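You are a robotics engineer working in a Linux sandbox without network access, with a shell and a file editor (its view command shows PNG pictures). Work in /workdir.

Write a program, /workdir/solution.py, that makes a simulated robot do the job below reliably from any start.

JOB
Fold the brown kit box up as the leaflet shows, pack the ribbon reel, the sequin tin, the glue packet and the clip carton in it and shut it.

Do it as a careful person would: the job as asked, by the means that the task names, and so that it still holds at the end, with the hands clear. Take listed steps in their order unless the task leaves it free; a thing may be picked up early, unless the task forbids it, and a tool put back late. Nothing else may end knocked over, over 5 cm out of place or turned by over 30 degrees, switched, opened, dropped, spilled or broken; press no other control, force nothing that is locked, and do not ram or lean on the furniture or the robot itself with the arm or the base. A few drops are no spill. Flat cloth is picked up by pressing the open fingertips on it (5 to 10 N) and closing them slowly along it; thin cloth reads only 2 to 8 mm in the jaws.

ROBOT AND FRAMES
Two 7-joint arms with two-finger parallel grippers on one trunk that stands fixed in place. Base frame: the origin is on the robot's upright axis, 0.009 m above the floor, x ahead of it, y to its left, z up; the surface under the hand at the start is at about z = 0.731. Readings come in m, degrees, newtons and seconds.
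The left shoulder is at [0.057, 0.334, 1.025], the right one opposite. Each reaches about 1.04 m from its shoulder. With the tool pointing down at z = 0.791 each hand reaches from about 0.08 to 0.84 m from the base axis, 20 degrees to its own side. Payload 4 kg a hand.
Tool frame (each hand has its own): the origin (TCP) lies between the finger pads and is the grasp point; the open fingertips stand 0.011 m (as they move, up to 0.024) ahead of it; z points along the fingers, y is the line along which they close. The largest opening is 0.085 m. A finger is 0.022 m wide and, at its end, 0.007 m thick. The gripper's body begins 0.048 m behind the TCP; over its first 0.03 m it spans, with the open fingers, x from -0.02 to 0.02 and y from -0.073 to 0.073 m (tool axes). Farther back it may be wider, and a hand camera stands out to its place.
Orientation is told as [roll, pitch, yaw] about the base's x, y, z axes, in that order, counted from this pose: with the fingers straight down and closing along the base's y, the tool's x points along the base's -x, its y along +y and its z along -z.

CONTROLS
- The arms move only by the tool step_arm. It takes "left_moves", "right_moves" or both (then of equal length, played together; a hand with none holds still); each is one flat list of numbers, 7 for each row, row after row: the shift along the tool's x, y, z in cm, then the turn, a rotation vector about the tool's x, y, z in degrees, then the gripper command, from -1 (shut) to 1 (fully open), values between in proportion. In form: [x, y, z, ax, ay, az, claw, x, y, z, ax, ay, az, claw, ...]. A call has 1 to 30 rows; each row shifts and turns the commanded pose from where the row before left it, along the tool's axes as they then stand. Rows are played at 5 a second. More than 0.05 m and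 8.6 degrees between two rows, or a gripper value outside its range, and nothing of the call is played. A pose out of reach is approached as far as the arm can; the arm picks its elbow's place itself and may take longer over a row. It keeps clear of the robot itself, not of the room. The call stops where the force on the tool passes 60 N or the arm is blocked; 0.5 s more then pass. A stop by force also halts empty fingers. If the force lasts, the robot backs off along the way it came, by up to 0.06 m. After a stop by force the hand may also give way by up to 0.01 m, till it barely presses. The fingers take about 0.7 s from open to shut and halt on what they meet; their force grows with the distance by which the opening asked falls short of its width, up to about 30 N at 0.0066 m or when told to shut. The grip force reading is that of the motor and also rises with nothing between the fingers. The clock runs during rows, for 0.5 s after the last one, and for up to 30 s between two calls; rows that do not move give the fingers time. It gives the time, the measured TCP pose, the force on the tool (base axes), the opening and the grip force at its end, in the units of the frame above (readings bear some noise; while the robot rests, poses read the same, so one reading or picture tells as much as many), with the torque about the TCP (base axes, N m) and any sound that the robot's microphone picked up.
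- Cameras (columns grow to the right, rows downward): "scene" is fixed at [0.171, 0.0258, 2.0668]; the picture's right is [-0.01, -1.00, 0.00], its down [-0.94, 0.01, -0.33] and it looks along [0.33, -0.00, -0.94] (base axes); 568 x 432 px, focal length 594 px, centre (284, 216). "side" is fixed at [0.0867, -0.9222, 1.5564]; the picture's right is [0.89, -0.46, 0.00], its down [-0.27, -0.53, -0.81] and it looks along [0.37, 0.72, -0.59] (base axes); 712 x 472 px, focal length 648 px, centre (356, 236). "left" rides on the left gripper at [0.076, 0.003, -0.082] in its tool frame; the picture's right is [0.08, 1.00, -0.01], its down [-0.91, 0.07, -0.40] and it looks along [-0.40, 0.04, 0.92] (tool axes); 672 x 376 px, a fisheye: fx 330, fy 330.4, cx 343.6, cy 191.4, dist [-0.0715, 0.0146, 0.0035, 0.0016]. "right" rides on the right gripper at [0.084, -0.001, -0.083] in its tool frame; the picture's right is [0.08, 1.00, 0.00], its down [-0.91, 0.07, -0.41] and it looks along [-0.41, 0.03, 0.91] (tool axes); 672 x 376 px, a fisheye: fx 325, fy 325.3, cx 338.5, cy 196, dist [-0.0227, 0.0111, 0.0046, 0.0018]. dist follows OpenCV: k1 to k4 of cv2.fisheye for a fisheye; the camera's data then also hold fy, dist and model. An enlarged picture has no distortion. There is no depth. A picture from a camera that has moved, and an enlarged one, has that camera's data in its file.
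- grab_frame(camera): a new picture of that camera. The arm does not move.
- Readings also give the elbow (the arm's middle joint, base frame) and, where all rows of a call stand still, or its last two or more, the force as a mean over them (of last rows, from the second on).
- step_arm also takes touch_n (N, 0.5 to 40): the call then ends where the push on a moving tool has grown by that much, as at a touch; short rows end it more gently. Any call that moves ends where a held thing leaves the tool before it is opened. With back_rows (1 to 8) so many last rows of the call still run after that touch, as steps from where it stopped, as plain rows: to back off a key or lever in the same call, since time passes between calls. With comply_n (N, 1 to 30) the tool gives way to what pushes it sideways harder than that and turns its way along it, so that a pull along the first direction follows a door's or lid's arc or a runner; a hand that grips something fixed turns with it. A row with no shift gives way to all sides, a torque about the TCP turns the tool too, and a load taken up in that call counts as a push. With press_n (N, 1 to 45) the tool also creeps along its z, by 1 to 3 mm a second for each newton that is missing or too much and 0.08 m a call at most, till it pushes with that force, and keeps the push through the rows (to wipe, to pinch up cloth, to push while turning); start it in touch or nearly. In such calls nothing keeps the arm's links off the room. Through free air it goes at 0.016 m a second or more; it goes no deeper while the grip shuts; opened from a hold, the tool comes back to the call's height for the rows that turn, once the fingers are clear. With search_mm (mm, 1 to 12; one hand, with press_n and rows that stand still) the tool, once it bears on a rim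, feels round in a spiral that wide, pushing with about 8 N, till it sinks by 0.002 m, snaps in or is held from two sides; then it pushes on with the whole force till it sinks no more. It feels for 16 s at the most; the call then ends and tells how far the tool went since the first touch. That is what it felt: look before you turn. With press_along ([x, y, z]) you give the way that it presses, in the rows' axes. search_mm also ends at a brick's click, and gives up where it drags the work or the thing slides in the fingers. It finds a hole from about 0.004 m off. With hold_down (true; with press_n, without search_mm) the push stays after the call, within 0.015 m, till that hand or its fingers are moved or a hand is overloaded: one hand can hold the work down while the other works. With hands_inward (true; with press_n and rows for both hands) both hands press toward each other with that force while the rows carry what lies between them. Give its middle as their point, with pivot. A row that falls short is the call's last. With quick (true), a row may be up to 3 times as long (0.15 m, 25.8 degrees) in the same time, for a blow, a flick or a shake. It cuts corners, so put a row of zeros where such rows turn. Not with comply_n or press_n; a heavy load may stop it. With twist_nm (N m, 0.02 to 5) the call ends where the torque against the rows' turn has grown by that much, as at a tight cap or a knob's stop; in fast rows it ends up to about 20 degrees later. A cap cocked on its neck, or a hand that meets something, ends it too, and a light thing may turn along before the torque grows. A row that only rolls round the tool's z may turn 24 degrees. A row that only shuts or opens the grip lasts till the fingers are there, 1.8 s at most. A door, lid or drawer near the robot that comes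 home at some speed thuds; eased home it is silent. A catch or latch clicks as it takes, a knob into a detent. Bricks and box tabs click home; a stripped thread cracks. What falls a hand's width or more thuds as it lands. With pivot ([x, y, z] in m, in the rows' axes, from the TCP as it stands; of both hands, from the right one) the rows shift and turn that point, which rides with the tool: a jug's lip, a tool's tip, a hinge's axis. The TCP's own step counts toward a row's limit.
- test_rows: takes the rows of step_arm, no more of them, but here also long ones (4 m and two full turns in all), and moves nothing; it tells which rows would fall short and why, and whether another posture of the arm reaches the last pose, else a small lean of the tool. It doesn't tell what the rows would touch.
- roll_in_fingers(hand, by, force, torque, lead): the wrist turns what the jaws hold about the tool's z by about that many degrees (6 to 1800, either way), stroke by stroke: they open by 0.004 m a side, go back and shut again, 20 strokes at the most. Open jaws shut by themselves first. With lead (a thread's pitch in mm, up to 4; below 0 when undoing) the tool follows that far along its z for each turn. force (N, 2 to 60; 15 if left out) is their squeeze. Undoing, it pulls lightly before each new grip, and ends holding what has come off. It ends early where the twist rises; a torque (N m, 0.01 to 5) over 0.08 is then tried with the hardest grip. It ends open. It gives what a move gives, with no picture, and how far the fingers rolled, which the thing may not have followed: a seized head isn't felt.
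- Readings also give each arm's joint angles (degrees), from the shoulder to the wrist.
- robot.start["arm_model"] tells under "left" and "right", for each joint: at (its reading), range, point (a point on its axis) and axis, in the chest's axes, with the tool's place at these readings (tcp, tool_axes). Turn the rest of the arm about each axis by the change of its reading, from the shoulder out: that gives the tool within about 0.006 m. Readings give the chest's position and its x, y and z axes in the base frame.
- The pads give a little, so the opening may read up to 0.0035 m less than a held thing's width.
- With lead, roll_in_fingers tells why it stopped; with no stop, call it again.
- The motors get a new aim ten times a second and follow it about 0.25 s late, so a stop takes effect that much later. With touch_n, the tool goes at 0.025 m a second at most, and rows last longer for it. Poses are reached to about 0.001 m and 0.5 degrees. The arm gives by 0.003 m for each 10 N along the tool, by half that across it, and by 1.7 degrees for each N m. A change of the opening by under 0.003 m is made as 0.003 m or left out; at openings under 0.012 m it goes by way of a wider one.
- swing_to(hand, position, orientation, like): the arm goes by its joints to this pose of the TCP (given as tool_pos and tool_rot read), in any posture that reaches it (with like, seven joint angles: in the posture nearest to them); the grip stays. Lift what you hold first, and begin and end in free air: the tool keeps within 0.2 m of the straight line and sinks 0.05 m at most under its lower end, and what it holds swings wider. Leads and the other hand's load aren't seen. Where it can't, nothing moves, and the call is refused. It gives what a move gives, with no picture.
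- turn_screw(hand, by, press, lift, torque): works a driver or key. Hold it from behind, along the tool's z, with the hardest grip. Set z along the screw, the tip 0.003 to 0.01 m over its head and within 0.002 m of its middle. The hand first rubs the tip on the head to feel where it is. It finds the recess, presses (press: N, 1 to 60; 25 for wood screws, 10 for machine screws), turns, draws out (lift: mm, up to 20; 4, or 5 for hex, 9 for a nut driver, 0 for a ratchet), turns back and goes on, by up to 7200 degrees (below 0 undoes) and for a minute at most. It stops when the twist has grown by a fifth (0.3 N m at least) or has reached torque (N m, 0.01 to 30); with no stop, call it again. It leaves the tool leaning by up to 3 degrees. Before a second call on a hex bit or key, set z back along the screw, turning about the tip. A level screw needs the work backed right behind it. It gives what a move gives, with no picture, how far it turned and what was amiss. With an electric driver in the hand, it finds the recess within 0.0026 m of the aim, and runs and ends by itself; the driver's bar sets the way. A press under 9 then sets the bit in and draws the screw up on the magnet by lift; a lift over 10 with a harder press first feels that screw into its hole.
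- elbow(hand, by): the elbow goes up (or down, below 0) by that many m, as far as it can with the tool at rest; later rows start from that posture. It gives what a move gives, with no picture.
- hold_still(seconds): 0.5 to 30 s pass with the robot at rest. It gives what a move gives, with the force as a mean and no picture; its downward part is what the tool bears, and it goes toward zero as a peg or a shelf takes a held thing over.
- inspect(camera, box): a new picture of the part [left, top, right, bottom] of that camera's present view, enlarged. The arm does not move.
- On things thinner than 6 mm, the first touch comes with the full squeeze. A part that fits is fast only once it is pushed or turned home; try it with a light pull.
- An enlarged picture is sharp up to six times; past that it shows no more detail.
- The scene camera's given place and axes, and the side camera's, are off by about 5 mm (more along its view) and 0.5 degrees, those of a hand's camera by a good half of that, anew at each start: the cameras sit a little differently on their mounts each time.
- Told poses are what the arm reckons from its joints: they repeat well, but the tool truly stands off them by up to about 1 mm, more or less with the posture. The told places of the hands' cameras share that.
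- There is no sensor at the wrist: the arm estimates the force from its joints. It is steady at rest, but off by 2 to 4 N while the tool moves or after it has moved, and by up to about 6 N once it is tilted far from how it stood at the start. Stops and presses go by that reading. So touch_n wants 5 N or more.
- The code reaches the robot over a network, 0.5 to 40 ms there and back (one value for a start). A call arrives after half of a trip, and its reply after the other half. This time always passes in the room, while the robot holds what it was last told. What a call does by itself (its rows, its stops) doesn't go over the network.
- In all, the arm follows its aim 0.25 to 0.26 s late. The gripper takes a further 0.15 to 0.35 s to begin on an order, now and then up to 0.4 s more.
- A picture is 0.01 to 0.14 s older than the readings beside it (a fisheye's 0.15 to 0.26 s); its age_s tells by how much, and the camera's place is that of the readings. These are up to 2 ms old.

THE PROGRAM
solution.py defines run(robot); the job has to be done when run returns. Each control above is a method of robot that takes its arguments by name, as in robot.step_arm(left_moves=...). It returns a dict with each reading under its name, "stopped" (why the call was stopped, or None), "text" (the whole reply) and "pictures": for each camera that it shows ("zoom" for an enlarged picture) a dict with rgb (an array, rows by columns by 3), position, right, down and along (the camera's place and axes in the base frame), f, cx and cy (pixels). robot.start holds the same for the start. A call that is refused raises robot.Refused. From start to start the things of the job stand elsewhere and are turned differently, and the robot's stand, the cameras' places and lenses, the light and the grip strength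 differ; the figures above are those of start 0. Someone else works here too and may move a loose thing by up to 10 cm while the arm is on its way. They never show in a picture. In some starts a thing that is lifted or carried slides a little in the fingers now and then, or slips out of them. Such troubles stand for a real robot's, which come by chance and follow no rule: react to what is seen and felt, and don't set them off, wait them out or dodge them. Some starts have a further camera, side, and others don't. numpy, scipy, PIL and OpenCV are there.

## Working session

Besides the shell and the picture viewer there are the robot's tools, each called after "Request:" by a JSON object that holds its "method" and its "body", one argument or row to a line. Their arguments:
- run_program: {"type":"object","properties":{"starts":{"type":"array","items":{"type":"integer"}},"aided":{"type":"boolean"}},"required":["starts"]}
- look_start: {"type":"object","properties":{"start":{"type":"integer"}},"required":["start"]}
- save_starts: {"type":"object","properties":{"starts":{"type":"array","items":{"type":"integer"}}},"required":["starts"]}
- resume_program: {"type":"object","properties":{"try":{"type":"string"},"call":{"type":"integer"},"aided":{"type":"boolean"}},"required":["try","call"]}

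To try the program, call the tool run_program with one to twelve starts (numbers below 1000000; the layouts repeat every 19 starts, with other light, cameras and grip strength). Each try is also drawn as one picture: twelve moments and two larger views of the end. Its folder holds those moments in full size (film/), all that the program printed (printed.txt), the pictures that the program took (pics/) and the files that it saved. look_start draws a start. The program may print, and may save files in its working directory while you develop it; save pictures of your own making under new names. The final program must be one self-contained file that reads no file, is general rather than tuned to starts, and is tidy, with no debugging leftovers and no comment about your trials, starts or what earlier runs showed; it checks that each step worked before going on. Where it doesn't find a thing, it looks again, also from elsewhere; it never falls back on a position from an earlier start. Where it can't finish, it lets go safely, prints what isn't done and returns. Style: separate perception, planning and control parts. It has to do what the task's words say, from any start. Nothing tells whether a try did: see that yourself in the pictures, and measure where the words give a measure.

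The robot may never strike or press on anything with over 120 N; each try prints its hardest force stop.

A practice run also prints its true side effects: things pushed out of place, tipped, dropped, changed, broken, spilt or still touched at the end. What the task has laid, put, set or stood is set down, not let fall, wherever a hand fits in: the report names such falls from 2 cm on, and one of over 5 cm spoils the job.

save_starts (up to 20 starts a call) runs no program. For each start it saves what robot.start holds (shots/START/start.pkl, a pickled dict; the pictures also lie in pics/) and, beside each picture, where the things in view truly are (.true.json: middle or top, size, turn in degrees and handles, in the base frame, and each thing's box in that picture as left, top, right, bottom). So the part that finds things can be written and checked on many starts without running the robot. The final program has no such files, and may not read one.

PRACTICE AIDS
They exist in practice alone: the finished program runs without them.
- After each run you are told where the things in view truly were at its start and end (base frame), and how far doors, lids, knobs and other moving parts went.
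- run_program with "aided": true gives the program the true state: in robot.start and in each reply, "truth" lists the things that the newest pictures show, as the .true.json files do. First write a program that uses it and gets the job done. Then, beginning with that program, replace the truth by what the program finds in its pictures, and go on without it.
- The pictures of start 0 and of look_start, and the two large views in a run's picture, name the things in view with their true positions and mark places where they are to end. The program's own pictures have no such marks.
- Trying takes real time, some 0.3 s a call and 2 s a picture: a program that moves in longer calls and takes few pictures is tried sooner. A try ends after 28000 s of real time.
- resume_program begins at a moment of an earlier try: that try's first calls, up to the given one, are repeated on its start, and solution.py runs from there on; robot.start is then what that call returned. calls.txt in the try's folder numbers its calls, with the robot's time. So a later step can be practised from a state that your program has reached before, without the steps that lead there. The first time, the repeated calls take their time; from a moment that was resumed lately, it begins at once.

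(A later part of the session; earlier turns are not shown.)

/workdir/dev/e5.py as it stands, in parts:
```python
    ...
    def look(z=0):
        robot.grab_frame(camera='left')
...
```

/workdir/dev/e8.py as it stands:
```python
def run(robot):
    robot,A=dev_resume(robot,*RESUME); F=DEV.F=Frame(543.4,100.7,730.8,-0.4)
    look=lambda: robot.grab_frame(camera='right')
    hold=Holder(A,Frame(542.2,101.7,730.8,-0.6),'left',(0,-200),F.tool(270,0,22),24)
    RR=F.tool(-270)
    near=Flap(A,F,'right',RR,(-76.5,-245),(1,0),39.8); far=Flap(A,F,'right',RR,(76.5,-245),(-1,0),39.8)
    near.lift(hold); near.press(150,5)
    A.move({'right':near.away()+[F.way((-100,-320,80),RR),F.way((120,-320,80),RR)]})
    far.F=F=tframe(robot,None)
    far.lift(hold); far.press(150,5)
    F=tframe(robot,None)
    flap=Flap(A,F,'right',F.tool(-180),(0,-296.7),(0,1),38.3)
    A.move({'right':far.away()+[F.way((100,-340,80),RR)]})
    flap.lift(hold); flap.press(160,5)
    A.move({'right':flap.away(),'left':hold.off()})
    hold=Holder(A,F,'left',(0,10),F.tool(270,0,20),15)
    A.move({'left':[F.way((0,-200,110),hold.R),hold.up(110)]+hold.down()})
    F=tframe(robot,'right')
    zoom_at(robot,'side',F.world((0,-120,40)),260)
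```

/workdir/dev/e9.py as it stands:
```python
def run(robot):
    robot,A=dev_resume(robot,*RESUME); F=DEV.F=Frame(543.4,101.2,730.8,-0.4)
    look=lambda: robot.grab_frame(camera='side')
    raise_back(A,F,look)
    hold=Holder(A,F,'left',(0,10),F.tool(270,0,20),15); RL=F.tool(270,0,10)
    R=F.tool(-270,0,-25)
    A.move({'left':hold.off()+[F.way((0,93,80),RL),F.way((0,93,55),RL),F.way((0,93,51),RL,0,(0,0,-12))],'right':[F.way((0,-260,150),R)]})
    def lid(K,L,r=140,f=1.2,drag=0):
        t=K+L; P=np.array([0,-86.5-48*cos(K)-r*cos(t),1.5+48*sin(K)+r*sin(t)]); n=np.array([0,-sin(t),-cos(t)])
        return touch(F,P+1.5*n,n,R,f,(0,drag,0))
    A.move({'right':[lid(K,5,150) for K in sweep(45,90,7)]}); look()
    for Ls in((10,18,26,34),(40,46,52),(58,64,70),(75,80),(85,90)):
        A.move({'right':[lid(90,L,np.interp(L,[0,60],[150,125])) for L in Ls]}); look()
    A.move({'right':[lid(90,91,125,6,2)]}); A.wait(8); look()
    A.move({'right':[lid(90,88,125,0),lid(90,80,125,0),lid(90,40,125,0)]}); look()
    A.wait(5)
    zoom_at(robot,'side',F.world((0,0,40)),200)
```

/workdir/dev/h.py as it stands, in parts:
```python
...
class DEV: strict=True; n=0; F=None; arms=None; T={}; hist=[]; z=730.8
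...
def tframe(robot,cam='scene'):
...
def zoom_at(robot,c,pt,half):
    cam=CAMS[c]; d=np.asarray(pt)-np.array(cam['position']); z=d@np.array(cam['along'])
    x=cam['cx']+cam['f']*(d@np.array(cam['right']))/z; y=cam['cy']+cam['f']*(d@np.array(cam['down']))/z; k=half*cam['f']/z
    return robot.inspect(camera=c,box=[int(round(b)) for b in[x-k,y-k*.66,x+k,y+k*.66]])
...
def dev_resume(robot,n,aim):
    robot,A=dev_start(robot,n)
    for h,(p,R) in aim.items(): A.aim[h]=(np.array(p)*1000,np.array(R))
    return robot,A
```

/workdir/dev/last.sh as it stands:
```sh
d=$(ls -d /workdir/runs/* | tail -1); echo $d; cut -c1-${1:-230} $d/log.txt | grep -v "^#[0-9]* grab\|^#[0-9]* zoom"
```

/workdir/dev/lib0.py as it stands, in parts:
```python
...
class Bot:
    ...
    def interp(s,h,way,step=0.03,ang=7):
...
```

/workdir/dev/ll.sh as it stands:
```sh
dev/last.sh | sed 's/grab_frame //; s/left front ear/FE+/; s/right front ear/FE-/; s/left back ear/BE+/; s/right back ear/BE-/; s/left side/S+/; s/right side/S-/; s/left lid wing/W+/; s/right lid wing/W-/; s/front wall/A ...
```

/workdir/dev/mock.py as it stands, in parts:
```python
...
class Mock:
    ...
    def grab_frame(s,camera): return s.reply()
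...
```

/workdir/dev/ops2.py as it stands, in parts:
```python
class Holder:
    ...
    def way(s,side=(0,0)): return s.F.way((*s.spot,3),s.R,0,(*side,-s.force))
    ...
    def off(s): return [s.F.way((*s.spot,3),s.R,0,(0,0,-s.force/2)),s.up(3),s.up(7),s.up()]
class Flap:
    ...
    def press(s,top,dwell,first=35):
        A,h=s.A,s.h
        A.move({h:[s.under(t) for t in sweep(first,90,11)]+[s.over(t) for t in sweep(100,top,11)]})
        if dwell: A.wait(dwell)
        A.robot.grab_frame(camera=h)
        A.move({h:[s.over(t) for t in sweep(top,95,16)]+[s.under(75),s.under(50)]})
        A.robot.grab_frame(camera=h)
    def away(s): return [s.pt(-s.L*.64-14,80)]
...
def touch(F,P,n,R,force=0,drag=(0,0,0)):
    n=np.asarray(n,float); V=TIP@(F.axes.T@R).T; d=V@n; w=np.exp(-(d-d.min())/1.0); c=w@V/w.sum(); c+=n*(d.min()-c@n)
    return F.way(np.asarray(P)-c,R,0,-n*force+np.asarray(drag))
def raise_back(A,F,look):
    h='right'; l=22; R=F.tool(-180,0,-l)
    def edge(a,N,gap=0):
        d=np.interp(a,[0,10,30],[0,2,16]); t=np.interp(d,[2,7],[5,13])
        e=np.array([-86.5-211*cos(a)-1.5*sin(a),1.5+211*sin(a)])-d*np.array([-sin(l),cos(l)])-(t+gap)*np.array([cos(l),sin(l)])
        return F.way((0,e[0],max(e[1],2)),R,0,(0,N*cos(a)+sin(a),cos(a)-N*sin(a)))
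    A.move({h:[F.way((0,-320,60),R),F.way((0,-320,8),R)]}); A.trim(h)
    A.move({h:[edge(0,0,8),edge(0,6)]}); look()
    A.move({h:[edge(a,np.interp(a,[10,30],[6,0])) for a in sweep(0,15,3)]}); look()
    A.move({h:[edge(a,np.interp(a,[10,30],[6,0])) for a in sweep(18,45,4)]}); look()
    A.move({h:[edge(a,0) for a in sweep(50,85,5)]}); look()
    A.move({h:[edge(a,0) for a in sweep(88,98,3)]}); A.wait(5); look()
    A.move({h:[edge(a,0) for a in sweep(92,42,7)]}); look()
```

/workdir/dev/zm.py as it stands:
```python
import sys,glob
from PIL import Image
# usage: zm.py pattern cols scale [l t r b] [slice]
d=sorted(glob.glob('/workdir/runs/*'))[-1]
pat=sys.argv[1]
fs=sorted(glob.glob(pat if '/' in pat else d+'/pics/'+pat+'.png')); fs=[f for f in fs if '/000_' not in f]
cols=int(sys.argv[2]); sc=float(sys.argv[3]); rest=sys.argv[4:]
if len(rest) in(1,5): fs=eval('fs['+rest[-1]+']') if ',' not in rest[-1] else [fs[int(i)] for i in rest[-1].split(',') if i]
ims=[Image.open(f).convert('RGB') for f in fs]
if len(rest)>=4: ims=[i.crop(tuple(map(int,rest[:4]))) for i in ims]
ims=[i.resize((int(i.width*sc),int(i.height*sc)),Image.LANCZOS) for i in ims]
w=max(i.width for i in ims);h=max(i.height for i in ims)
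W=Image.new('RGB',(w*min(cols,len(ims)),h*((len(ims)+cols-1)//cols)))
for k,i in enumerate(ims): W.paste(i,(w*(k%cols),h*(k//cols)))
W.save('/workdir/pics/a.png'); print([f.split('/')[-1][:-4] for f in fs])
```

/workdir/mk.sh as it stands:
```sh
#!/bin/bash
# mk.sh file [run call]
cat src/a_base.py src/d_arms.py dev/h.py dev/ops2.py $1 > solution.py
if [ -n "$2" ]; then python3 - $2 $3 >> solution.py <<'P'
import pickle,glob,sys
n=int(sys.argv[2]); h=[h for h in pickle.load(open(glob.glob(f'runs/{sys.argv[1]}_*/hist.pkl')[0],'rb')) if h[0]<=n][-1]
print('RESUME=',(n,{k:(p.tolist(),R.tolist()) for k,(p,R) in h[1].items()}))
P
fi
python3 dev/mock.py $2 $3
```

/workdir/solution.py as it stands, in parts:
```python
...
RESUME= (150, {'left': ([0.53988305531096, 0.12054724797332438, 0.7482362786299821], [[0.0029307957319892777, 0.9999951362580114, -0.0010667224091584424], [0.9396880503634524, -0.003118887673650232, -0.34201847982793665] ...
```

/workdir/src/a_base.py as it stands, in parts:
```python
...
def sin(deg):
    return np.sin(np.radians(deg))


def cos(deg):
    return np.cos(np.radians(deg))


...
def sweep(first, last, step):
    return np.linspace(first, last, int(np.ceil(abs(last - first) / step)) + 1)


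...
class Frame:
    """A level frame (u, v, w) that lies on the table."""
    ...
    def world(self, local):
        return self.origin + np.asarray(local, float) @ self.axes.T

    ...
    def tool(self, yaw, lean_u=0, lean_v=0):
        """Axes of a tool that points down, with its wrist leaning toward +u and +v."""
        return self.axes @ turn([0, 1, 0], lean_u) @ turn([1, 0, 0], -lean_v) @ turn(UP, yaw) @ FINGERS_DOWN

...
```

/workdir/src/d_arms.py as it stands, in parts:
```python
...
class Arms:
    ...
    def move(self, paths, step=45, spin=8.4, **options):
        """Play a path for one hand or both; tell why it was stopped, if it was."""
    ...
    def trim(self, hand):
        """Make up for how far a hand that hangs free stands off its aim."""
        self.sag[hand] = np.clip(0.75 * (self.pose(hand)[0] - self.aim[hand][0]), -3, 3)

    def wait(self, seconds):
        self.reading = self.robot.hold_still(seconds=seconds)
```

```bash
cd /workdir && sed -i 's/$/ | sed "s\/FE.=8[89].., \/\/g; s\/, S.=\\(89\\|90\\)..\/\/g"/' dev/ll.sh && dev/ll.sh; python3 dev/zm.py '*zoom' 1 1
```

```text
/workdir/runs/032_start0
#151 raise_back |r 1.1,-319.2,5.7 e=1.1,0.7,-2.4 f=1.1,-0.2,-0.8 
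#152 raise_back |r 0.4,-301.3,1.7 e=1.2,-3.4,-2.9 f=2.7,6.8,0.3 
#153 <lambda> side T: BE+=81.9, flap=116.4, BE-=86.5
#154 raise_back |r 0.0,-294.2,46.9 e=1.1,1.1,-2.2 f=1.3,0.4,2.0 
#155 <lambda> side T: BE+=81.9, flap=95.9, BE-=86.5
#156 raise_back |r -0.0,-242.1,131.5 e=0.6,0.5,-1.7 f=1.9,-0.5,0.3 
#157 <lambda> side T: BE+=81.9, flap=95.6, BE-=86.5
#158 raise_back |r 0.3,-111.5,192.4 e=1.3,0.5,-1.6 f=2.3,0.3,0.1 
#159 <lambda> side T: BE+=81.9, W+=87.5, BE-=86.5
#160 raise_back |r -0.1,-63.6,190.8 e=0.9,0.7,-1.8 f=2.1,0.6,0.4 
#161 raise_back 
#162 <lambda> side T: BE+=81.9, BE-=86.5
#163 raise_back |r 0.2,-249.0,124.2 e=0.9,1.2,-1.0 f=1.5,0.2,0.7 
#164 <lambda> side T: BE+=81.9, flap=95.6, BE-=86.5
#165 run |l -1.4,93.8,49.2 e=1.7,-0.0,4.0 f=-0.8,-0.1,-7.4 |r -0.1,-260.0,149.6 e=0.8,0.5,-2.2 f=-0.2,-0.2,0.1 
#166 run |r -0.0,-83.0,194.4 e=1.1,0.6,-1.2 f=0.2,-1.3,0.7 
#167 <lambda> side T: BE+=81.9, W+=87.5, BE-=86.5
#168 run |r -0.4,-20.3,158.9 
#169 <lambda> side T: BE+=81.9, BE-=86.5
#170 run |r -0.3,5.9,125.8 e=0.9,1.3,-0.8 f=1.5,-0.2,-0.8 
#171 <lambda> side T: BE+=81.9, BE-=86.5
#172 run |r -0.1,38.3,97.6 e=1.0,1.7,-0.2 f=1.5,0.7,1.4 
#173 <lambda> side T: BE+=81.9, BE-=86.5
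#174 run |r -0.6,46.3,76.9 e=0.5,1.3,-0.8 f=1.0,-0.7,-0.1 
#175 <lambda> side T: BE+=81.9, BE-=86.5
#176 run |r -0.0,47.9,55.6 
#177 <lambda> side T: BE+=81.9, BE-=86.5
#178 run |r -1.4,49.4,48.4 e=1.0,1.4,-1.5 f=0.6,-0.6,0.6 
#179 run 
#180 <lambda> side T: BE+=81.9, BE-=86.5
#181 run |r -0.3,-16.7,143.0 
#182 <lambda> side T: BE+=81.9, BE-=86.5
#183 run 
#184 run inspect side T: BE+=81.9, BE-=86.5
['190_zoom', '227_zoom']
```

View /workdir/pics/a.png

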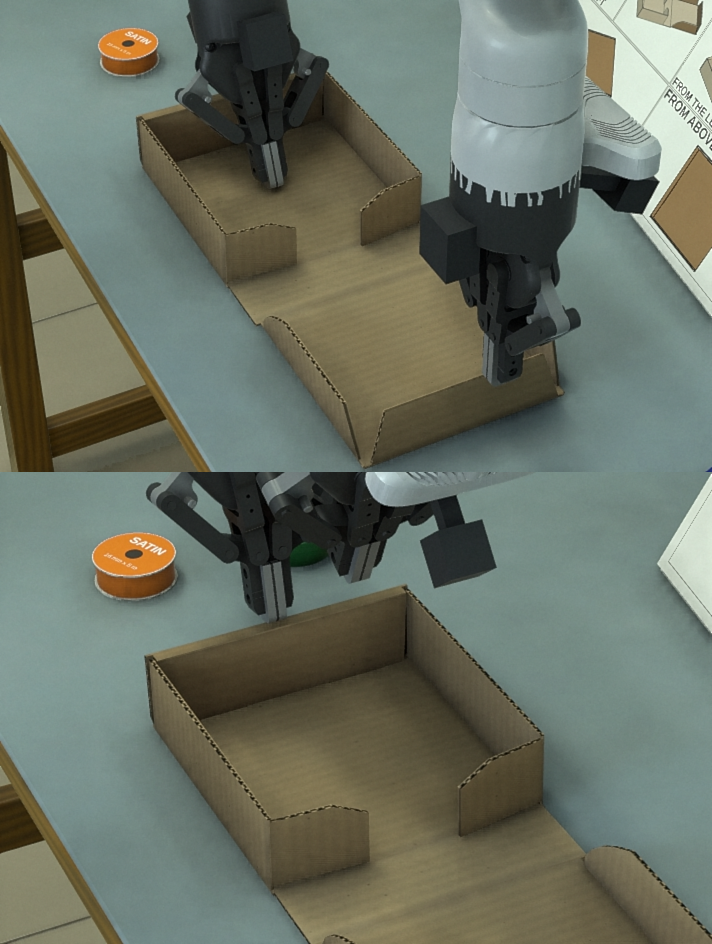

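```bash
cd /workdir && python3 - <<'E'
s=open('dev/ops2.py').read()
i=s.index("    A.move({h:[F.way((0,-320,60),R)"); j=s.index("    A.move({h:[edge(a,0) for a in sweep(50,85,5)]})")
s=s[:i]+'''    def grip(K,w=0,r=19):
        L=min(K*.7,9); f=np.interp(K,[0,45],[95,80]); t=K+L
        return F.way((0,-86.5-48*cos(K)-162.2*cos(t)-r*cos(t+f),1.5+48*sin(K)+162.2*sin(t)+r*sin(t+f)),F.tool(-180,0,t+f-90),w)
    A.move({h:[grip(0,30,70),grip(0,30,55)]}); A.trim(h)
    A.move({h:[grip(0,30),grip(0,0),grip(0,0)]}); look()
    A.move({h:[grip(K) for K in sweep(0,42,4)]}); look()
    A.move({h:[grip(K) for K in sweep(42,22,5)]+[grip(22,36),grip(22,36),grip(22,36,65)]}); look()
    A.move({h:[F.way((0,-325,160),R),edge(20,0,25),edge(16,0,15)]+[edge(a,0) for a in sweep(18,45,5)]}); look()
'''+s[j:]
open('dev/ops2.py','w').write(s)
s=open('dev/e9.py').read().replace("camera='side')","camera='right')")
open('dev/e9.py','w').write(s)
E
./mk.sh dev/e9.py 031 150
```

```text
mock ok: calls 36 time 48
```

Request:
{"method": "resume_program", "body": {
  "try": "031_start0",
  "call": 150,
  "aided": true
}}

```text
start 0: the program ran to its end; ended at 288 s after 36 calls; force stops 0; side effects: kit box roll is still touched; picture: runs/033_start0/film.png
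truly, at the start (base frame, m): brown kit box middle [0.594, 0.102, 0.732], turned 177.0 degrees; ribbon reel middle [0.512, 0.345, 0.74], turned -66.0 degrees; brown kit box inside top [0.594, 0.1, 0.734], turned 177.0 degrees; sequin tin middle [0.617, 0.333, 0.74], turned -93.0 degrees; glue packet middle [0.485, -0.352, 0.74], turned -113.0 degrees; clip carton middle [0.649, -0.341, 0.739], turned -75.0 degrees; brown kit box lid flap middle [0.58, -0.215, 0.732], turned to 0.0 degrees (shut 90.0, open 0.0); brown kit box right lid wing middle [0.489, -0.113, 0.732], turned to 0.0 degrees (shut 90.0, open 0.0); brown kit box lid middle [0.585, -0.114, 0.732], turned to 0.0 degrees (shut 90.0, open 0.0); brown kit box right front ear middle [0.494, 0.219, 0.732], turned to -0.0 degrees (shut 90.0, open 0.0); brown kit box left lid wing middle [0.68, -0.121, 0.732], turned to 0.0 degrees (shut 90.0, open 0.0); brown kit box right back ear middle [0.484, -0.003, 0.732], turned to 0.0 degrees (shut 90.0, open 0.0); brown kit box inner wall middle [0.602, 0.267, 0.732], turned to 0.0 degrees (shut 90.0, open 0.0); brown kit box wall top middle [0.6, 0.24, 0.732], turned to -0.0 degrees (shut 90.0, open 0.0); brown kit box back wall middle [0.589, -0.009, 0.732], turned to -0.0 degrees (shut 90.0, open 0.0); brown kit box front wall middle [0.599, 0.213, 0.732], turned to -0.0 degrees (shut 90.0, open 0.0)
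truly, at the end (base frame, m): brown kit box middle [0.544, 0.101, 0.732], turned 180.0 degrees; ribbon reel middle [0.512, 0.345, 0.74], turned -66.0 degrees; brown kit box inside top [0.544, 0.1, 0.734], turned 180.0 degrees; sequin tin middle [0.617, 0.333, 0.74], turned -93.0 degrees; glue packet middle [0.485, -0.352, 0.74], turned -113.0 degrees; clip carton middle [0.649, -0.341, 0.739], turned -75.0 degrees; brown kit box wall top middle [0.544, 0.185, 0.78], turned to 90.7 degrees (shut 90.0, open 0.0); brown kit box front wall middle [0.544, 0.188, 0.756], turned to 89.4 degrees (shut 90.0, open 0.0); brown kit box inner wall middle [0.544, 0.181, 0.756], turned to 88.4 degrees (shut 90.0, open 0.0); brown kit box left front ear middle [0.596, 0.185, 0.757], turned to 89.6 degrees (shut 90.0, open 0.0); brown kit box right side middle [0.462, 0.101, 0.756], turned to 90.7 degrees (shut 90.0, open 0.0); brown kit box left side middle [0.625, 0.101, 0.756], turned to 89.2 degrees (shut 90.0, open 0.0); brown kit box right back ear middle [0.489, 0.017, 0.756], turned to 86.6 degrees (shut 90.0, open 0.0); brown kit box left back ear middle [0.599, 0.014, 0.756], turned to 81.9 degrees (shut 90.0, open 0.0); brown kit box back wall middle [0.544, -0.009, 0.736], turned to 8.9 degrees (shut 90.0, open 0.0); brown kit box lid middle [0.544, -0.114, 0.75], turned to -1.3 degrees (shut 90.0, open 0.0)
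truly, parts that move: brown kit box lid flap turns from 90 (shut) to 0 (open) degrees: 0 at the start, 0 to 95.7 on the way, 95.7 at the end; brown kit box right lid wing turns from 90 (shut) to 0 (open) degrees: 0 at the start, 0 to 85.5 on the way, 85.5 at the end; brown kit box lid turns from 90 (shut) to 0 (open) degrees: 0 at the start, -2.2 to 13 on the way, -1.3 at the end; brown kit box right front ear turns from 90 (shut) to 0 (open) degrees: -0 at the start, -0 to 89.6 on the way, 89.6 at the end; brown kit box left lid wing turns from 90 (shut) to 0 (open) degrees: 0 at the start, 0 to 87.5 on the way, 87.5 at the end; brown kit box right back ear turns from 90 (shut) to 0 (open) degrees: 0 at the start, 0 to 86.8 on the way, 86.6 at the end; brown kit box inner wall turns from 90 (shut) to 0 (open) degrees: 0 at the start, 0 to 88.4 on the way, 88.4 at the end; brown kit box wall top turns from 90 (shut) to 0 (open) degrees: -0 at the start, -0 to 90.7 on the way, 90.7 at the end
```

```bash
cd /workdir && dev/ll.sh; python3 dev/zm.py '*zoom' 1 1 -1:
```

```text
/workdir/runs/033_start0
#151 raise_back |r 1.2,-291.5,54.1 e=1.2,0.3,-2.2 f=0.9,-0.1,-0.4 w=30.0 
#152 raise_back |r 0.3,-295.4,20.0 e=1.3,-0.1,-2.0 f=-0.3,2.5,0.3 w=3.1 
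#153 <lambda> right T: W+=87.5, flap=95.4, BE-=86.5, W-=85.5
#154 raise_back |r -0.3,-212.2,173.2 e=0.9,-0.4,-2.2 f=2.1,-0.4,1.2 w=2.7 
#155 <lambda> right T: BE+=84.9, lid=13.0, flap=80.2, BE-=86.8, W-=85.5
#156 raise_back |r 0.4,-238.8,159.6 e=1.3,0.3,-2.1 f=0.5,0.7,0.4 w=35.9 
#157 <lambda> right T: back=6.6, BE+=81.9, lid=-2.2, flap=89.2, BE-=86.6
#158 raise_back |r 0.9,-242.3,131.2 e=1.7,0.1,-1.8 f=1.5,0.0,0.5 
#159 <lambda> right T: back=8.9, BE+=81.9, flap=95.7, BE-=86.6
#160 raise_back |r 0.4,-111.6,192.1 e=1.5,0.2,-1.7 f=0.7,-0.3,-0.4 
#161 <lambda> right T: back=8.9, BE+=81.9, W+=87.5, BE-=86.6
#162 raise_back |r 0.3,-63.6,190.4 e=1.5,0.5,-2.0 f=0.3,-0.2,0.4 
#163 raise_back 
#164 <lambda> right T: back=8.9, BE+=81.9, lid=-1.3, BE-=86.6
#165 raise_back |r -0.1,-249.8,123.0 e=0.8,0.2,-2.1 f=0.4,-1.1,0.6 
#166 <lambda> right T: back=8.9, BE+=81.9, flap=95.7, BE-=86.6
#167 run |l -1.2,94.3,49.2 e=1.7,0.5,4.0 f=-1.4,-0.9,-9.1 |r 0.8,-259.9,149.8 e=1.7,0.1,-1.9 f=0.4,-1.2,-0.7 
#168 run |r 0.8,-83.4,195.0 e=2.0,-0.3,-0.6 f=1.3,0.1,0.1 
#169 <lambda> right T: back=8.9, BE+=81.9, W+=87.5, BE-=86.6
#170 run |r -0.5,-20.1,158.4 e=0.8,0.4,-1.3 f=0.4,1.3,0.2 
#171 <lambda> right T: back=8.9, BE+=81.9, lid=-1.3, BE-=86.6
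#172 run |r 0.3,5.1,126.0 e=1.6,0.1,-0.5 f=1.9,-0.4,0.6 
#173 <lambda> right T: back=8.9, BE+=81.9, lid=-1.3, BE-=86.6
#174 run |r 0.2,37.1,97.1 e=1.5,0.2,-0.6 f=2.0,-0.4,-1.6 
#175 <lambda> right T: back=8.9, BE+=81.9, lid=-1.3, BE-=86.6
#176 run |r 0.7,44.9,77.1 e=1.9,-0.4,-0.5 f=1.8,0.0,0.2 
#177 <lambda> right T: back=8.9, BE+=81.9, BE-=86.6
#178 run |r -0.1,47.6,55.3 
#179 <lambda> right T: back=8.9, BE+=81.9, BE-=86.6
#180 run |r -1.1,48.4,49.3 
#181 run 
#182 <lambda> right T: back=8.9, BE+=81.9, BE-=86.6
#183 run |r -0.0,-16.5,142.9 
#184 <lambda> right T: back=8.9, BE+=81.9, lid=-1.3, BE-=86.6
#185 run 
#186 run inspect side T: back=8.9, BE+=81.9, lid=-1.3, BE-=86.6
['230_zoom']
```

View /workdir/pics/a.png

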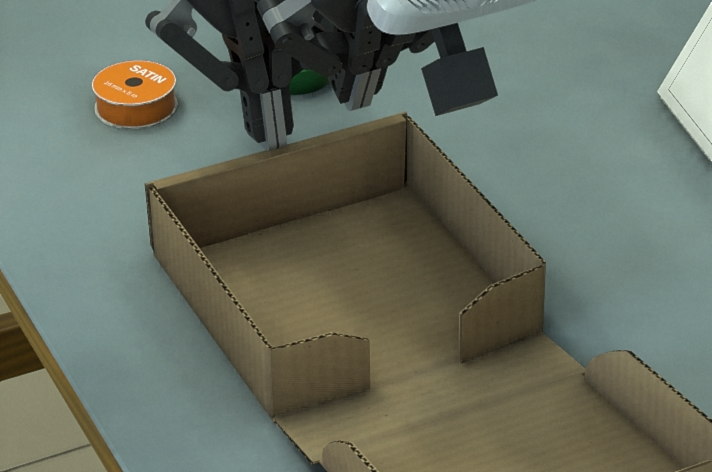

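```bash
cd /workdir && python3 - <<'E'
s=open('dev/ops2.py').read()
i=s.index("def raise_back")
s=s[:i]+'''def lidpt(F,K,L,r=147,f=1.0,drag=0,l=42):
    t=K+L; P=np.array([0,-86.5-48*cos(K)-r*cos(t),1.5+48*sin(K)+r*sin(t)]); n=np.array([0,-sin(t),-cos(t)])
    return touch(F,P+1.5*n,n,F.tool(-90,0,-l),f,(0,drag,0))
def raise_back(A,F,look):
    h='right'; R=F.tool(-90,0,-42)
    def grip(K,w=0,r=19):
        L=min(K*.7,9); f=np.interp(K,[0,45],[95,78]); t=K+L
        return F.way((0,-86.5-48*cos(K)-162.2*cos(t)-r*cos(t+f),1.5+48*sin(K)+162.2*sin(t)+r*sin(t+f)),F.tool(-180,0,t+f-90),w)
    A.move({h:[grip(0,30,70),grip(0,30,55)]}); A.trim(h)
    A.move({h:[grip(0,30),grip(0,0),grip(0,0)]})
    A.move({h:[grip(K) for K in sweep(0,58,5)]}); A.wait(2); look()
    A.move({h:[grip(K) for K in sweep(58,15,6)]+[grip(15,36),grip(15,36),grip(15,36,95)]}); look()
    A.move({h:[F.way((0,-340,160),R),F.way((0,-340,13),R)]}); A.trim(h); look()
    A.move({h:[lidpt(F,K,0) for K in sweep(5,45,5)]}); look()
    A.move({h:[lidpt(F,K,(K-45)/4) for K in sweep(50,90,5)]}); look()
    A.wait(6); A.robot.grab_frame(camera='side')
    A.move({h:[lidpt(F,K,0) for K in sweep(90,30,7)]}); A.robot.grab_frame(camera='side')
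'''
open('dev/ops2.py','w').write(s)
E
cat > dev/e9.py <<'E'
def run(robot):
    robot,A=dev_resume(robot,*RESUME); F=DEV.F=Frame(543.4,101.2,730.8,-0.4)
    look=lambda: robot.grab_frame(camera='right')
    raise_back(A,F,look)
    hold=Holder(A,F,'left',(0,10),F.tool(270,0,20),15); RL=F.tool(270,0,10)
    A.move({'left':hold.off()+[F.way((0,93,80),RL),F.way((0,93,55),RL),F.way((0,93,50),RL,0,(0,0,-12))]})
    A.move({'right':[lidpt(F,K,5) for K in sweep(35,90,7)]}); look()
    for Ls in((10,18,26,34),(40,46,52),(58,64,70),(75,80),(85,90)):
        A.move({'right':[lidpt(F,90,L,np.interp(L,[0,60],[147,125])) for L in Ls]}); robot.grab_frame(camera='side')
    A.move({'right':[lidpt(F,90,92,125,6,2)]}); A.wait(8); robot.grab_frame(camera='side')
    A.move({'right':[lidpt(F,90,L,125,0) for L in(88,80,60,20)]}); look()
    A.wait(5)
    zoom_at(robot,'side',F.world((0,0,40)),200)
E
./mk.sh dev/e9.py 031 150
```

```text
call 3 raise_back:314 clearance -40.1 wrist wrist 12 reach 740
call 6 raise_back:315 clearance -40.1 wrist wrist 0 reach 740
call 31 run:330 clearance 9.8 base cam 0 reach 550
mock ok: calls 37 time 53
```

```bash
cd /workdir && sed -i 's/f=np.interp(K,\[0,45\],\[95,78\])/f=np.interp(K,[0,55],[95,62])/; s/sweep(0,58,5)/sweep(0,55,5)/; s/sweep(58,15,6)/sweep(55,15,6)/' dev/ops2.py && ./mk.sh dev/e9.py 031 150
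```

```text
call 31 run:330 clearance 9.8 base cam 0 reach 550
mock ok: calls 37 time 53
```

Request:
{"method": "resume_program", "body": {
  "try": "031_start0",
  "call": 150,
  "aided": true
}}

```text
start 0: the program crashed; ended at 275 s after 25 calls; force stops 1, the hardest at 63 N; side effects: kit box roll is still touched; kit box lid is still touched; picture: runs/034_start0/film.png
truly, at the start (base frame, m): brown kit box middle [0.594, 0.102, 0.732], turned 177.0 degrees; ribbon reel middle [0.512, 0.345, 0.74], turned -66.0 degrees; brown kit box inside top [0.594, 0.1, 0.734], turned 177.0 degrees; sequin tin middle [0.617, 0.333, 0.74], turned -93.0 degrees; glue packet middle [0.485, -0.352, 0.74], turned -113.0 degrees; clip carton middle [0.649, -0.341, 0.739], turned -75.0 degrees; brown kit box lid flap middle [0.58, -0.215, 0.732], turned to 0.0 degrees (shut 90.0, open 0.0); brown kit box right lid wing middle [0.489, -0.113, 0.732], turned to 0.0 degrees (shut 90.0, open 0.0); brown kit box lid middle [0.585, -0.114, 0.732], turned to 0.0 degrees (shut 90.0, open 0.0); brown kit box right front ear middle [0.494, 0.219, 0.732], turned to -0.0 degrees (shut 90.0, open 0.0); brown kit box left lid wing middle [0.68, -0.121, 0.732], turned to 0.0 degrees (shut 90.0, open 0.0); brown kit box right back ear middle [0.484, -0.003, 0.732], turned to 0.0 degrees (shut 90.0, open 0.0); brown kit box inner wall middle [0.602, 0.267, 0.732], turned to 0.0 degrees (shut 90.0, open 0.0); brown kit box wall top middle [0.6, 0.24, 0.732], turned to -0.0 degrees (shut 90.0, open 0.0); brown kit box back wall middle [0.589, -0.009, 0.732], turned to -0.0 degrees (shut 90.0, open 0.0); brown kit box front wall middle [0.599, 0.213, 0.732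], turned to -0.0 degrees (shut 90.0, open 0.0)
truly, at the end (base frame, m): brown kit box middle [0.559, 0.128, 0.733], turned -173.0 degrees; ribbon reel middle [0.512, 0.345, 0.74], turned -66.0 degrees; brown kit box inside top [0.56, 0.127, 0.735], turned -173.0 degrees; sequin tin middle [0.617, 0.333, 0.74], turned -93.0 degrees; glue packet middle [0.485, -0.352, 0.74], turned -113.0 degrees; clip carton middle [0.649, -0.341, 0.739], turned -75.0 degrees; brown kit box wall top middle [0.549, 0.212, 0.781], turned to 81.9 degrees (shut 90.0, open 0.0); brown kit box lid middle [0.563, 0.1, 0.842], turned to 41.4 degrees (shut 90.0, open 0.0); brown kit box inner wall middle [0.55, 0.208, 0.757], turned to 97.1 degrees (shut 90.0, open 0.0); brown kit box front wall middle [0.549, 0.215, 0.756], turned to 89.5 degrees (shut 90.0, open 0.0); brown kit box lid flap middle [0.554, 0.17, 0.888], turned to 88.4 degrees (shut 90.0, open 0.0); brown kit box left front ear middle [0.601, 0.218, 0.757], turned to 89.6 degrees (shut 90.0, open 0.0); brown kit box right lid wing middle [0.481, 0.105, 0.832], turned to 78.3 degrees (shut 90.0, open 0.0); brown kit box left lid wing middle [0.638, 0.125, 0.832], turned to 87.5 degrees (shut 90.0, open 0.0); brown kit box right side middle [0.478, 0.119, 0.758], turned to 88.7 degrees (shut 90.0, open 0.0); brown kit box left side middle [0.641, 0.138, 0.758], turned to 89.3 degrees (shut 90.0, open 0.0)
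truly, parts that move: brown kit box lid flap turns from 90 (shut) to 0 (open) degrees: 0 at the start, 0 to 95.6 on the way, 88.4 at the end; brown kit box right lid wing turns from 90 (shut) to 0 (open) degrees: 0 at the start, 0 to 85.5 on the way, 78.3 at the end; brown kit box lid turns from 90 (shut) to 0 (open) degrees: 0 at the start, -0.1 to 41.7 on the way, 41.4 at the end; brown kit box right front ear turns from 90 (shut) to 0 (open) degrees: -0 at the start, -0 to 89.6 on the way, 89.6 at the end; brown kit box left lid wing turns from 90 (shut) to 0 (open) degrees: 0 at the start, 0 to 87.5 on the way, 87.5 at the end; brown kit box right back ear turns from 90 (shut) to 0 (open) degrees: 0 at the start, 0 to 87.7 on the way, 86.9 at the end; brown kit box inner wall turns from 90 (shut) to 0 (open) degrees: 0 at the start, 0 to 97.1 on the way, 97.1 at the end; brown kit box wall top turns from 90 (shut) to 0 (open) degrees: -0 at the start, -0 to 90.7 on the way, 81.9 at the end
Traceback (most recent call last):
  File "solution.py", line 329, in run
    A.move({'right':[lidpt(F,90,L,np.interp(L,[0,60],[147,125])) for L in Ls]}); robot.grab_frame(camera='side')
    ~~~~~~^^^^^^^^^^^^^^^^^^^^^^^^^^^^^^^^^^^^^^^^^^^^^^^^^^^^^^^^^^^^^^^^^^^^^
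  File "solution.py", line 146, in move
    self.reading = self.robot.step_arm(**rows, **options)
                   ~~~~~~~~~~~~~~~~~~~^^^^^^^^^^^^^^^^^^^
  File "solution.py", line 192, in call
    if DEV.strict and r.get('stopped') and 'touch_n' not in kw: raise SystemError('stopped')
                                                                ^^^^^^^^^^^^^^^^^^^^^^^^^^^^
SystemError: stopped
```

```bash
cd /workdir && dev/ll.sh; python3 dev/zm.py '*zoom' 1 1 -1:
```

```text
/workdir/runs/034_start0
#151 raise_back |r 1.2,-291.5,54.1 e=1.2,0.3,-2.2 f=0.9,-0.1,-0.4 w=30.0 
#152 raise_back |r 0.3,-295.4,20.0 e=1.3,-0.1,-2.0 f=-0.3,2.5,0.3 w=3.1 
#153 raise_back |r -0.6,-175.0,201.4 e=0.6,-0.8,-2.2 f=2.6,0.2,0.6 w=2.7 
#154 raise_back 
#155 <lambda> right T: back=52.5, BE+=86.6, lid=11.9, flap=61.6, BE-=87.7
#156 raise_back |r -0.4,-248.7,169.4 w=35.9 
#157 <lambda> right T: back=20.0, BE+=81.9, flap=88.4, BE-=86.6
#158 raise_back |r -0.3,-339.2,11.2 e=0.7,0.9,-3.6 f=2.3,0.7,0.4 
#159 <lambda> right T: BE+=81.9, flap=88.4, BE-=86.6
#160 raise_back |r 0.2,-231.8,131.5 e=0.6,0.7,-1.4 f=1.3,-0.4,1.5 
#161 <lambda> right T: S+=89.2, lid=6.7, flap=88.4, BE-=86.9
#162 raise_back |r 0.6,-66.2,187.8 e=1.4,0.4,-1.7 f=1.2,0.7,0.0 
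#163 <lambda> right T: back=90.3, W+=87.5, lid=10.9, flap=88.4
#164 raise_back 
#165 raise_back side T: back=90.3, W+=87.5, lid=10.8, flap=88.4
#166 raise_back |r 1.1,-262.5,89.6 e=1.5,0.2,-2.2 f=1.7,-2.8,0.3 
#167 raise_back side T: BE+=85.2, lid=1.0, flap=88.4, BE-=86.9
#168 run |l -0.4,94.1,49.3 e=2.4,0.2,5.1 f=-1.9,-0.4,-9.0 
#169 run |r 1.0,-82.3,190.5 e=1.8,0.2,-1.0 f=1.7,0.7,0.8 
#170 <lambda> right T: back=88.1, W+=87.5, lid=7.1, flap=88.4, W-=85.5
#171 run |r -0.1,-19.2,156.4 e=0.7,0.8,-1.2 f=0.9,1.3,-0.8 
#172 run side T: back=90.5, W+=87.5, lid=33.0, flap=88.4, W-=85.5
#173 run |l -0.4,98.6,49.1 e=2.4,4.6,5.0 f=-1.6,-5.3,-7.4 |r 0.1,13.6,149.5 e=0.9,-4.1,13.4 f=9.7,14.5,-23.1 
#174 run side T: back=90.8, A=90.6, FE+=90.9, W+=87.5, lid=41.7, flap=88.4, W-=81.7 tilt 6
#175 run |l 1.3,103.0,52.7 e=4.0,8.7,8.6 f=0.1,-1.4,-0.5 |r 15.6,26.3,142.3 e=15.6,-12.2,39.1 f=3.1,2.9,-6.1 stopped in row 3 (right hand): the force on the tool passed its limit at 63 N (the reading
['191_zoom']
```

View /workdir/pics/a.png

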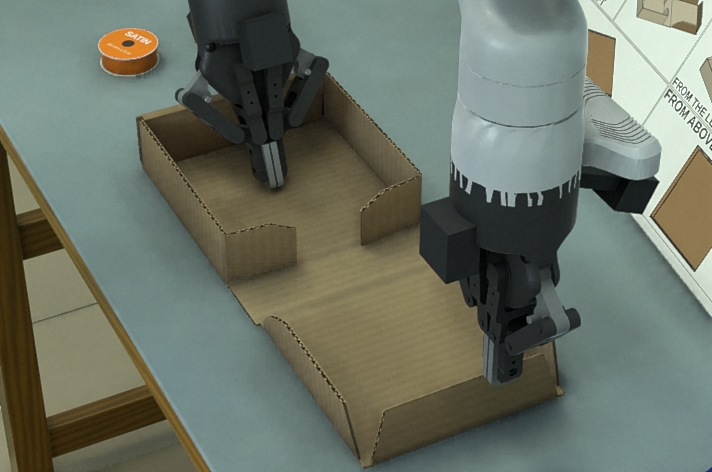

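```bash
cd /workdir && ls runs/034_start0/pics | tail -8; python3 dev/zm.py '*side' 2 4 230 120 400 300 -2:
```

```text
210_side.json
210_side.png
213_right.json
213_right.png
215_side.json
215_side.png
217_side.json
217_side.png
['215_side', '217_side']
```

View /workdir/pics/a.png

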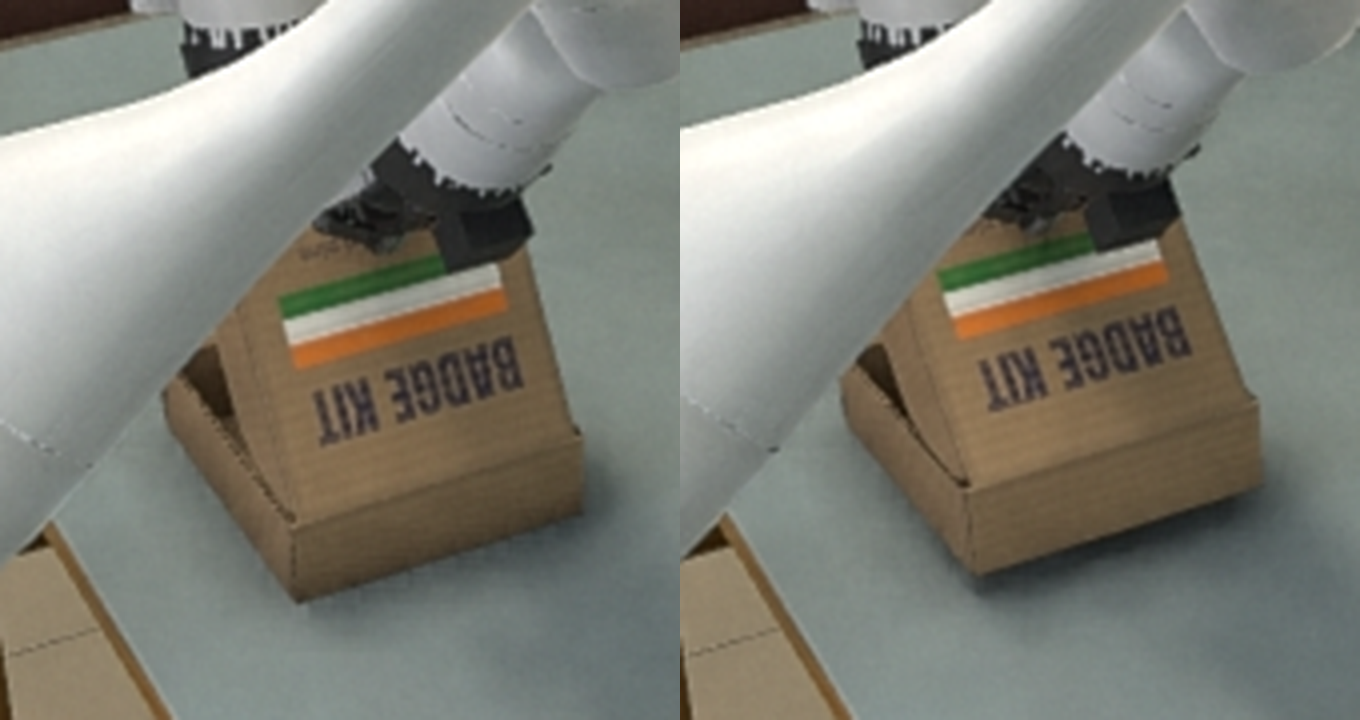

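```bash
cd /workdir
python3 - <<'E'
s=open('dev/e9.py').read()
s=s.replace("    raise_back(A,F,look)\n","""    RR=F.tool(-270)
    near=Flap(A,F,'right',RR,(-76.5,-235),(1,0),39.8); far=Flap(A,F,'right',RR,(76.5,-235),(-1,0),39.8); flap=Flap(A,F,'right',F.tool(-180),(0,-296.7),(0,1),38.3)
    for p,top in((near,168),(far,168),(flap,178)):
        A.move({'right':p.away()}); p.press(top,6,60); A.move({'right':p.away()})
    F=tframe(robot,None)
    raise_back(A,F,look)
""")
open('dev/e9.py','w').write(s)
E
./mk.sh dev/e9.py 031 150
```

```text
call 52 run:335 clearance 9.8 base cam 0 reach 550
mock ok: calls 58 time 96
```

Request:
{"method": "resume_program", "body": {
  "try": "031_start0",
  "call": 150,
  "aided": true
}}

```text
start 0: the program crashed; ended at 327 s after 52 calls; force stops 1, the hardest at 62 N; side effects: kit box roll is still touched; kit box lid is still touched; picture: runs/035_start0/film.png
truly, at the start (base frame, m): brown kit box middle [0.594, 0.102, 0.732], turned 177.0 degrees; ribbon reel middle [0.512, 0.345, 0.74], turned -66.0 degrees; brown kit box inside top [0.594, 0.1, 0.734], turned 177.0 degrees; sequin tin middle [0.617, 0.333, 0.74], turned -93.0 degrees; glue packet middle [0.485, -0.352, 0.74], turned -113.0 degrees; clip carton middle [0.649, -0.341, 0.739], turned -75.0 degrees; brown kit box lid flap middle [0.58, -0.215, 0.732], turned to 0.0 degrees (shut 90.0, open 0.0); brown kit box right lid wing middle [0.489, -0.113, 0.732], turned to 0.0 degrees (shut 90.0, open 0.0); brown kit box lid middle [0.585, -0.114, 0.732], turned to 0.0 degrees (shut 90.0, open 0.0); brown kit box right front ear middle [0.494, 0.219, 0.732], turned to -0.0 degrees (shut 90.0, open 0.0); brown kit box left lid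 wing middle [0.68, -0.121, 0.732], turned to 0.0 degrees (shut 90.0, open 0.0); brown kit box right back ear middle [0.484, -0.003, 0.732], turned to 0.0 degrees (shut 90.0, open 0.0); brown kit box inner wall middle [0.602, 0.267, 0.732], turned to 0.0 degrees (shut 90.0, open 0.0); brown kit box wall top middle [0.6, 0.24, 0.732], turned to -0.0 degrees (shut 90.0, open 0.0); brown kit box back wall middle [0.589, -0.009, 0.732], turned to -0.0 degrees (shut 90.0, open 0.0); brown kit box front wall middle [0.599, 0.213, 0.732], turned to -0.0 degrees (shut 90.0, open 0.0)
truly, at the end (base frame, m): brown kit box middle [0.546, 0.105, 0.732], turned -180.0 degrees; ribbon reel middle [0.512, 0.345, 0.74], turned -66.0 degrees; brown kit box inside top [0.546, 0.103, 0.734], turned -180.0 degrees; glue packet middle [0.485, -0.352, 0.74], turned -113.0 degrees; clip carton middle [0.649, -0.341, 0.739], turned -75.0 degrees; brown kit box lid flap middle [0.545, 0.181, 0.801], turned to 90.9 degrees (shut 90.0, open 0.0); brown kit box wall top middle [0.545, 0.189, 0.78], turned to 93.4 degrees (shut 90.0, open 0.0); brown kit box lid middle [0.546, 0.098, 0.8], turned to 75.2 degrees (shut 90.0, open 0.0); brown kit box front wall middle [0.545, 0.192, 0.756], turned to 89.4 degrees (shut 90.0, open 0.0); brown kit box inner wall middle [0.545, 0.185, 0.756], turned to 85.7 degrees (shut 90.0, open 0.0); brown kit box left front ear middle [0.598, 0.189, 0.756], turned to 89.6 degrees (shut 90.0, open 0.0); brown kit box left lid wing middle [0.619, 0.106, 0.783], turned to 101.5 degrees (shut 90.0, open 0.0); brown kit box right lid wing middle [0.471, 0.105, 0.783], turned to 96.9 degrees (shut 90.0, open 0.0); brown kit box left side middle [0.628, 0.106,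 0.756], turned to 89.8 degrees (shut 90.0, open 0.0); brown kit box right side middle [0.465, 0.105, 0.756], turned to 90.6 degrees (shut 90.0, open 0.0); brown kit box back wall middle [0.547, 0.019, 0.756], turned to 90.5 degrees (shut 90.0, open 0.0)
truly, parts that move: brown kit box lid flap turns from 90 (shut) to 0 (open) degrees: 0 at the start, 0 to 172 on the way, 90.9 at the end; brown kit box right lid wing turns from 90 (shut) to 0 (open) degrees: 0 at the start, 0 to 163 on the way, 96.9 at the end; brown kit box lid turns from 90 (shut) to 0 (open) degrees: 0 at the start, -0.3 to 75.2 on the way, 75.2 at the end; brown kit box right front ear turns from 90 (shut) to 0 (open) degrees: -0 at the start, -0 to 89.6 on the way, 89.6 at the end; brown kit box left lid wing turns from 90 (shut) to 0 (open) degrees: 0 at the start, 0 to 170.7 on the way, 101.5 at the end; brown kit box right back ear turns from 90 (shut) to 0 (open) degrees: 0 at the start, 0 to 87.8 on the way, 86.9 at the end; brown kit box inner wall turns from 90 (shut) to 0 (open) degrees: 0 at the start, 0 to 88.5 on the way, 85.7 at the end; brown kit box wall top turns from 90 (shut) to 0 (open) degrees: -0 at the start, -0 to 93.4 on the way, 93.4 at the end
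Traceback (most recent call last):
  File "solution.py", line 335, in run
    A.move({'right':[lidpt(F,90,92,125,6,2)]}); A.wait(8); robot.grab_frame(camera='side')
    ~~~~~~^^^^^^^^^^^^^^^^^^^^^^^^^^^^^^^^^^^^
  File "solution.py", line 146, in move
    self.reading = self.robot.step_arm(**rows, **options)
                   ~~~~~~~~~~~~~~~~~~~^^^^^^^^^^^^^^^^^^^
  File "solution.py", line 192, in call
    if DEV.strict and r.get('stopped') and 'touch_n' not in kw: raise SystemError('stopped')
                                                                ^^^^^^^^^^^^^^^^^^^^^^^^^^^^
SystemError: stopped
```

```bash
cd /workdir && dev/ll.sh | sed 's/BE+=81.9, //; s/BE-=86.[56]//'; python3 dev/zm.py '*zoom' 1 1 -1:
```

```text
/workdir/runs/035_start0
#151 run |r -114.8,-234.1,78.6 e=1.1,0.7,-1.4 f=1.1,0.8,0.1 
#152 press |l 1.3,10.8,6.1 e=4.7,-0.3,11.2 f=-1.0,-1.0,-20.1 |r -52.3,-234.3,8.4 e=0.9,1.1,1.1 f=3.3,-0.6,-5.1 
#153 press 
#154 press right T: flap=95.6, , W-=163.0
#155 press |r -116.3,-233.8,15.7 
#156 press right T: , W-=97.0
#157 run |r -115.1,-233.8,79.7 
#158 run |r 116.3,-233.0,78.4 e=0.4,1.9,-1.6 f=0.8,0.8,0.0 
#159 press |l -0.2,10.9,5.9 e=3.2,-0.2,11.1 f=0.8,-1.9,-20.9 |r 52.5,-233.9,6.7 e=1.7,1.3,0.8 f=-1.7,2.2,-4.1 
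#160 press 
#161 press right T: W+=170.7, flap=95.6, 
#162 press |r 116.4,-232.9,14.3 e=0.3,2.0,-2.2 f=0.7,0.1,-0.2 
#163 press right T: W+=101.7, 
#164 run |r 116.2,-233.4,77.3 e=0.3,1.5,-2.7 f=0.8,-0.4,-0.1 
#165 run |r 1.0,-333.3,77.9 e=1.0,1.7,-2.1 f=1.4,0.0,-0.2 
#166 press |r -0.1,-272.5,5.7 e=1.2,1.2,4.3 f=4.4,4.5,-13.4 
#167 press 
#168 press right T: W+=101.7, flap=172.0, , W-=96.9
#169 press |r 1.0,-334.0,14.3 e=1.0,1.4,-1.0 f=0.2,0.0,1.5 
#170 press right T: flap=103.1, 
#171 run |r 1.3,-334.4,77.7 e=1.3,0.7,-2.3 f=0.3,-0.8,-0.3 
   frame 543.3,101.9,-0.4 7
#172 raise_back |r 1.6,-291.0,55.4 e=1.6,0.8,-0.9 f=0.5,-1.2,1.4 w=30.0 
#173 raise_back |r -0.1,-295.5,19.7 e=1.1,0.1,-1.3 f=1.4,-0.3,-0.5 w=2.7 
#174 raise_back |r -0.6,-175.8,201.4 e=0.8,-1.2,-1.1 f=-1.4,-0.8,2.2 w=2.7 
#175 raise_back 
#176 <lambda> right T: back=53.6, BE+=86.7, lid=10.3, flap=62.0, BE-=87.8
#177 raise_back |r -0.0,-248.4,168.9 e=1.2,0.6,-0.9 f=-0.1,-0.9,1.1 w=35.9 
#178 <lambda> right T: back=20.4, flap=88.5, 
#179 raise_back |r -0.1,-339.6,12.1 e=1.1,0.9,-1.7 f=1.0,-0.9,0.3 
#180 <lambda> right T: flap=88.5, 
#181 raise_back |r 0.7,-231.8,130.9 e=1.4,0.7,-0.6 f=2.6,0.5,1.5 
#182 <lambda> right T: W+=101.6, lid=5.5, flap=88.5, BE-=87.0
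#183 raise_back |r 0.1,-66.9,187.6 
#184 <lambda> right T: back=90.5, W+=101.6, lid=10.6, flap=88.5
#185 raise_back 
#186 raise_back side T: back=90.5, W+=101.6, lid=10.5, flap=88.5
#187 raise_back |r 0.3,-262.4,88.5 e=1.0,0.2,-2.0 f=2.0,-0.8,-0.5 
#188 raise_back side T: BE+=85.2, flap=88.5, BE-=86.9
#189 run |l -0.8,94.1,49.3 e=2.1,0.3,5.1 f=-1.1,-0.9,-10.5 
#190 run |r 0.7,-82.4,189.5 e=1.7,0.1,-0.6 f=1.5,-0.2,0.5 
#191 <lambda> right T: back=89.0, W+=101.6, lid=6.2, flap=88.5, W-=96.9
#192 run |r 0.6,-19.5,155.0 e=1.7,0.4,-1.1 f=0.7,0.1,-1.0 
#193 run side T: back=90.5, W+=101.5, lid=33.4, flap=88.5, W-=96.9
#194 run |r 0.3,17.6,134.0 e=1.5,0.0,-0.6 f=2.0,-0.5,0.1 
#195 run side T: back=90.5, W+=101.5, lid=50.9, flap=88.5, W-=96.9
#196 run |r 0.5,38.4,100.9 e=1.6,0.6,-0.1 f=1.9,0.1,-0.8 
#197 run side T: back=90.5, W+=101.5, lid=69.1, flap=88.5, W-=96.9
#198 run |r 0.6,42.5,88.1 e=1.6,-1.2,8.1 f=4.0,6.7,-14.2 
#199 run side T: back=90.6, W+=101.5, lid=75.1, flap=90.8, W-=96.9
#200 run |l -0.0,95.8,49.1 e=2.8,1.8,5.0 f=-3.1,-2.6,-7.7 |r 1.9,44.5,87.5 e=2.8,-1.7,29.1 f=10.8,15.0,-43.8 
#201 run side T: back=90.6, C=87.1, W+=101.5, lid=75.1, flap=91.0, W-=96.9, B=93.4
#202 run |l 1.0,97.8,49.4 e=3.8,3.8,5.3 f=-0.2,-1.2,-1.8 |r 2.9,44.7,88.3 e=5.0,-2.1,38.3 f=2.4,1.1,-4.6 stopped in row 1 (right hand): the force on the tool passed its limit at 62 N (the reading
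['191_zoom']
```

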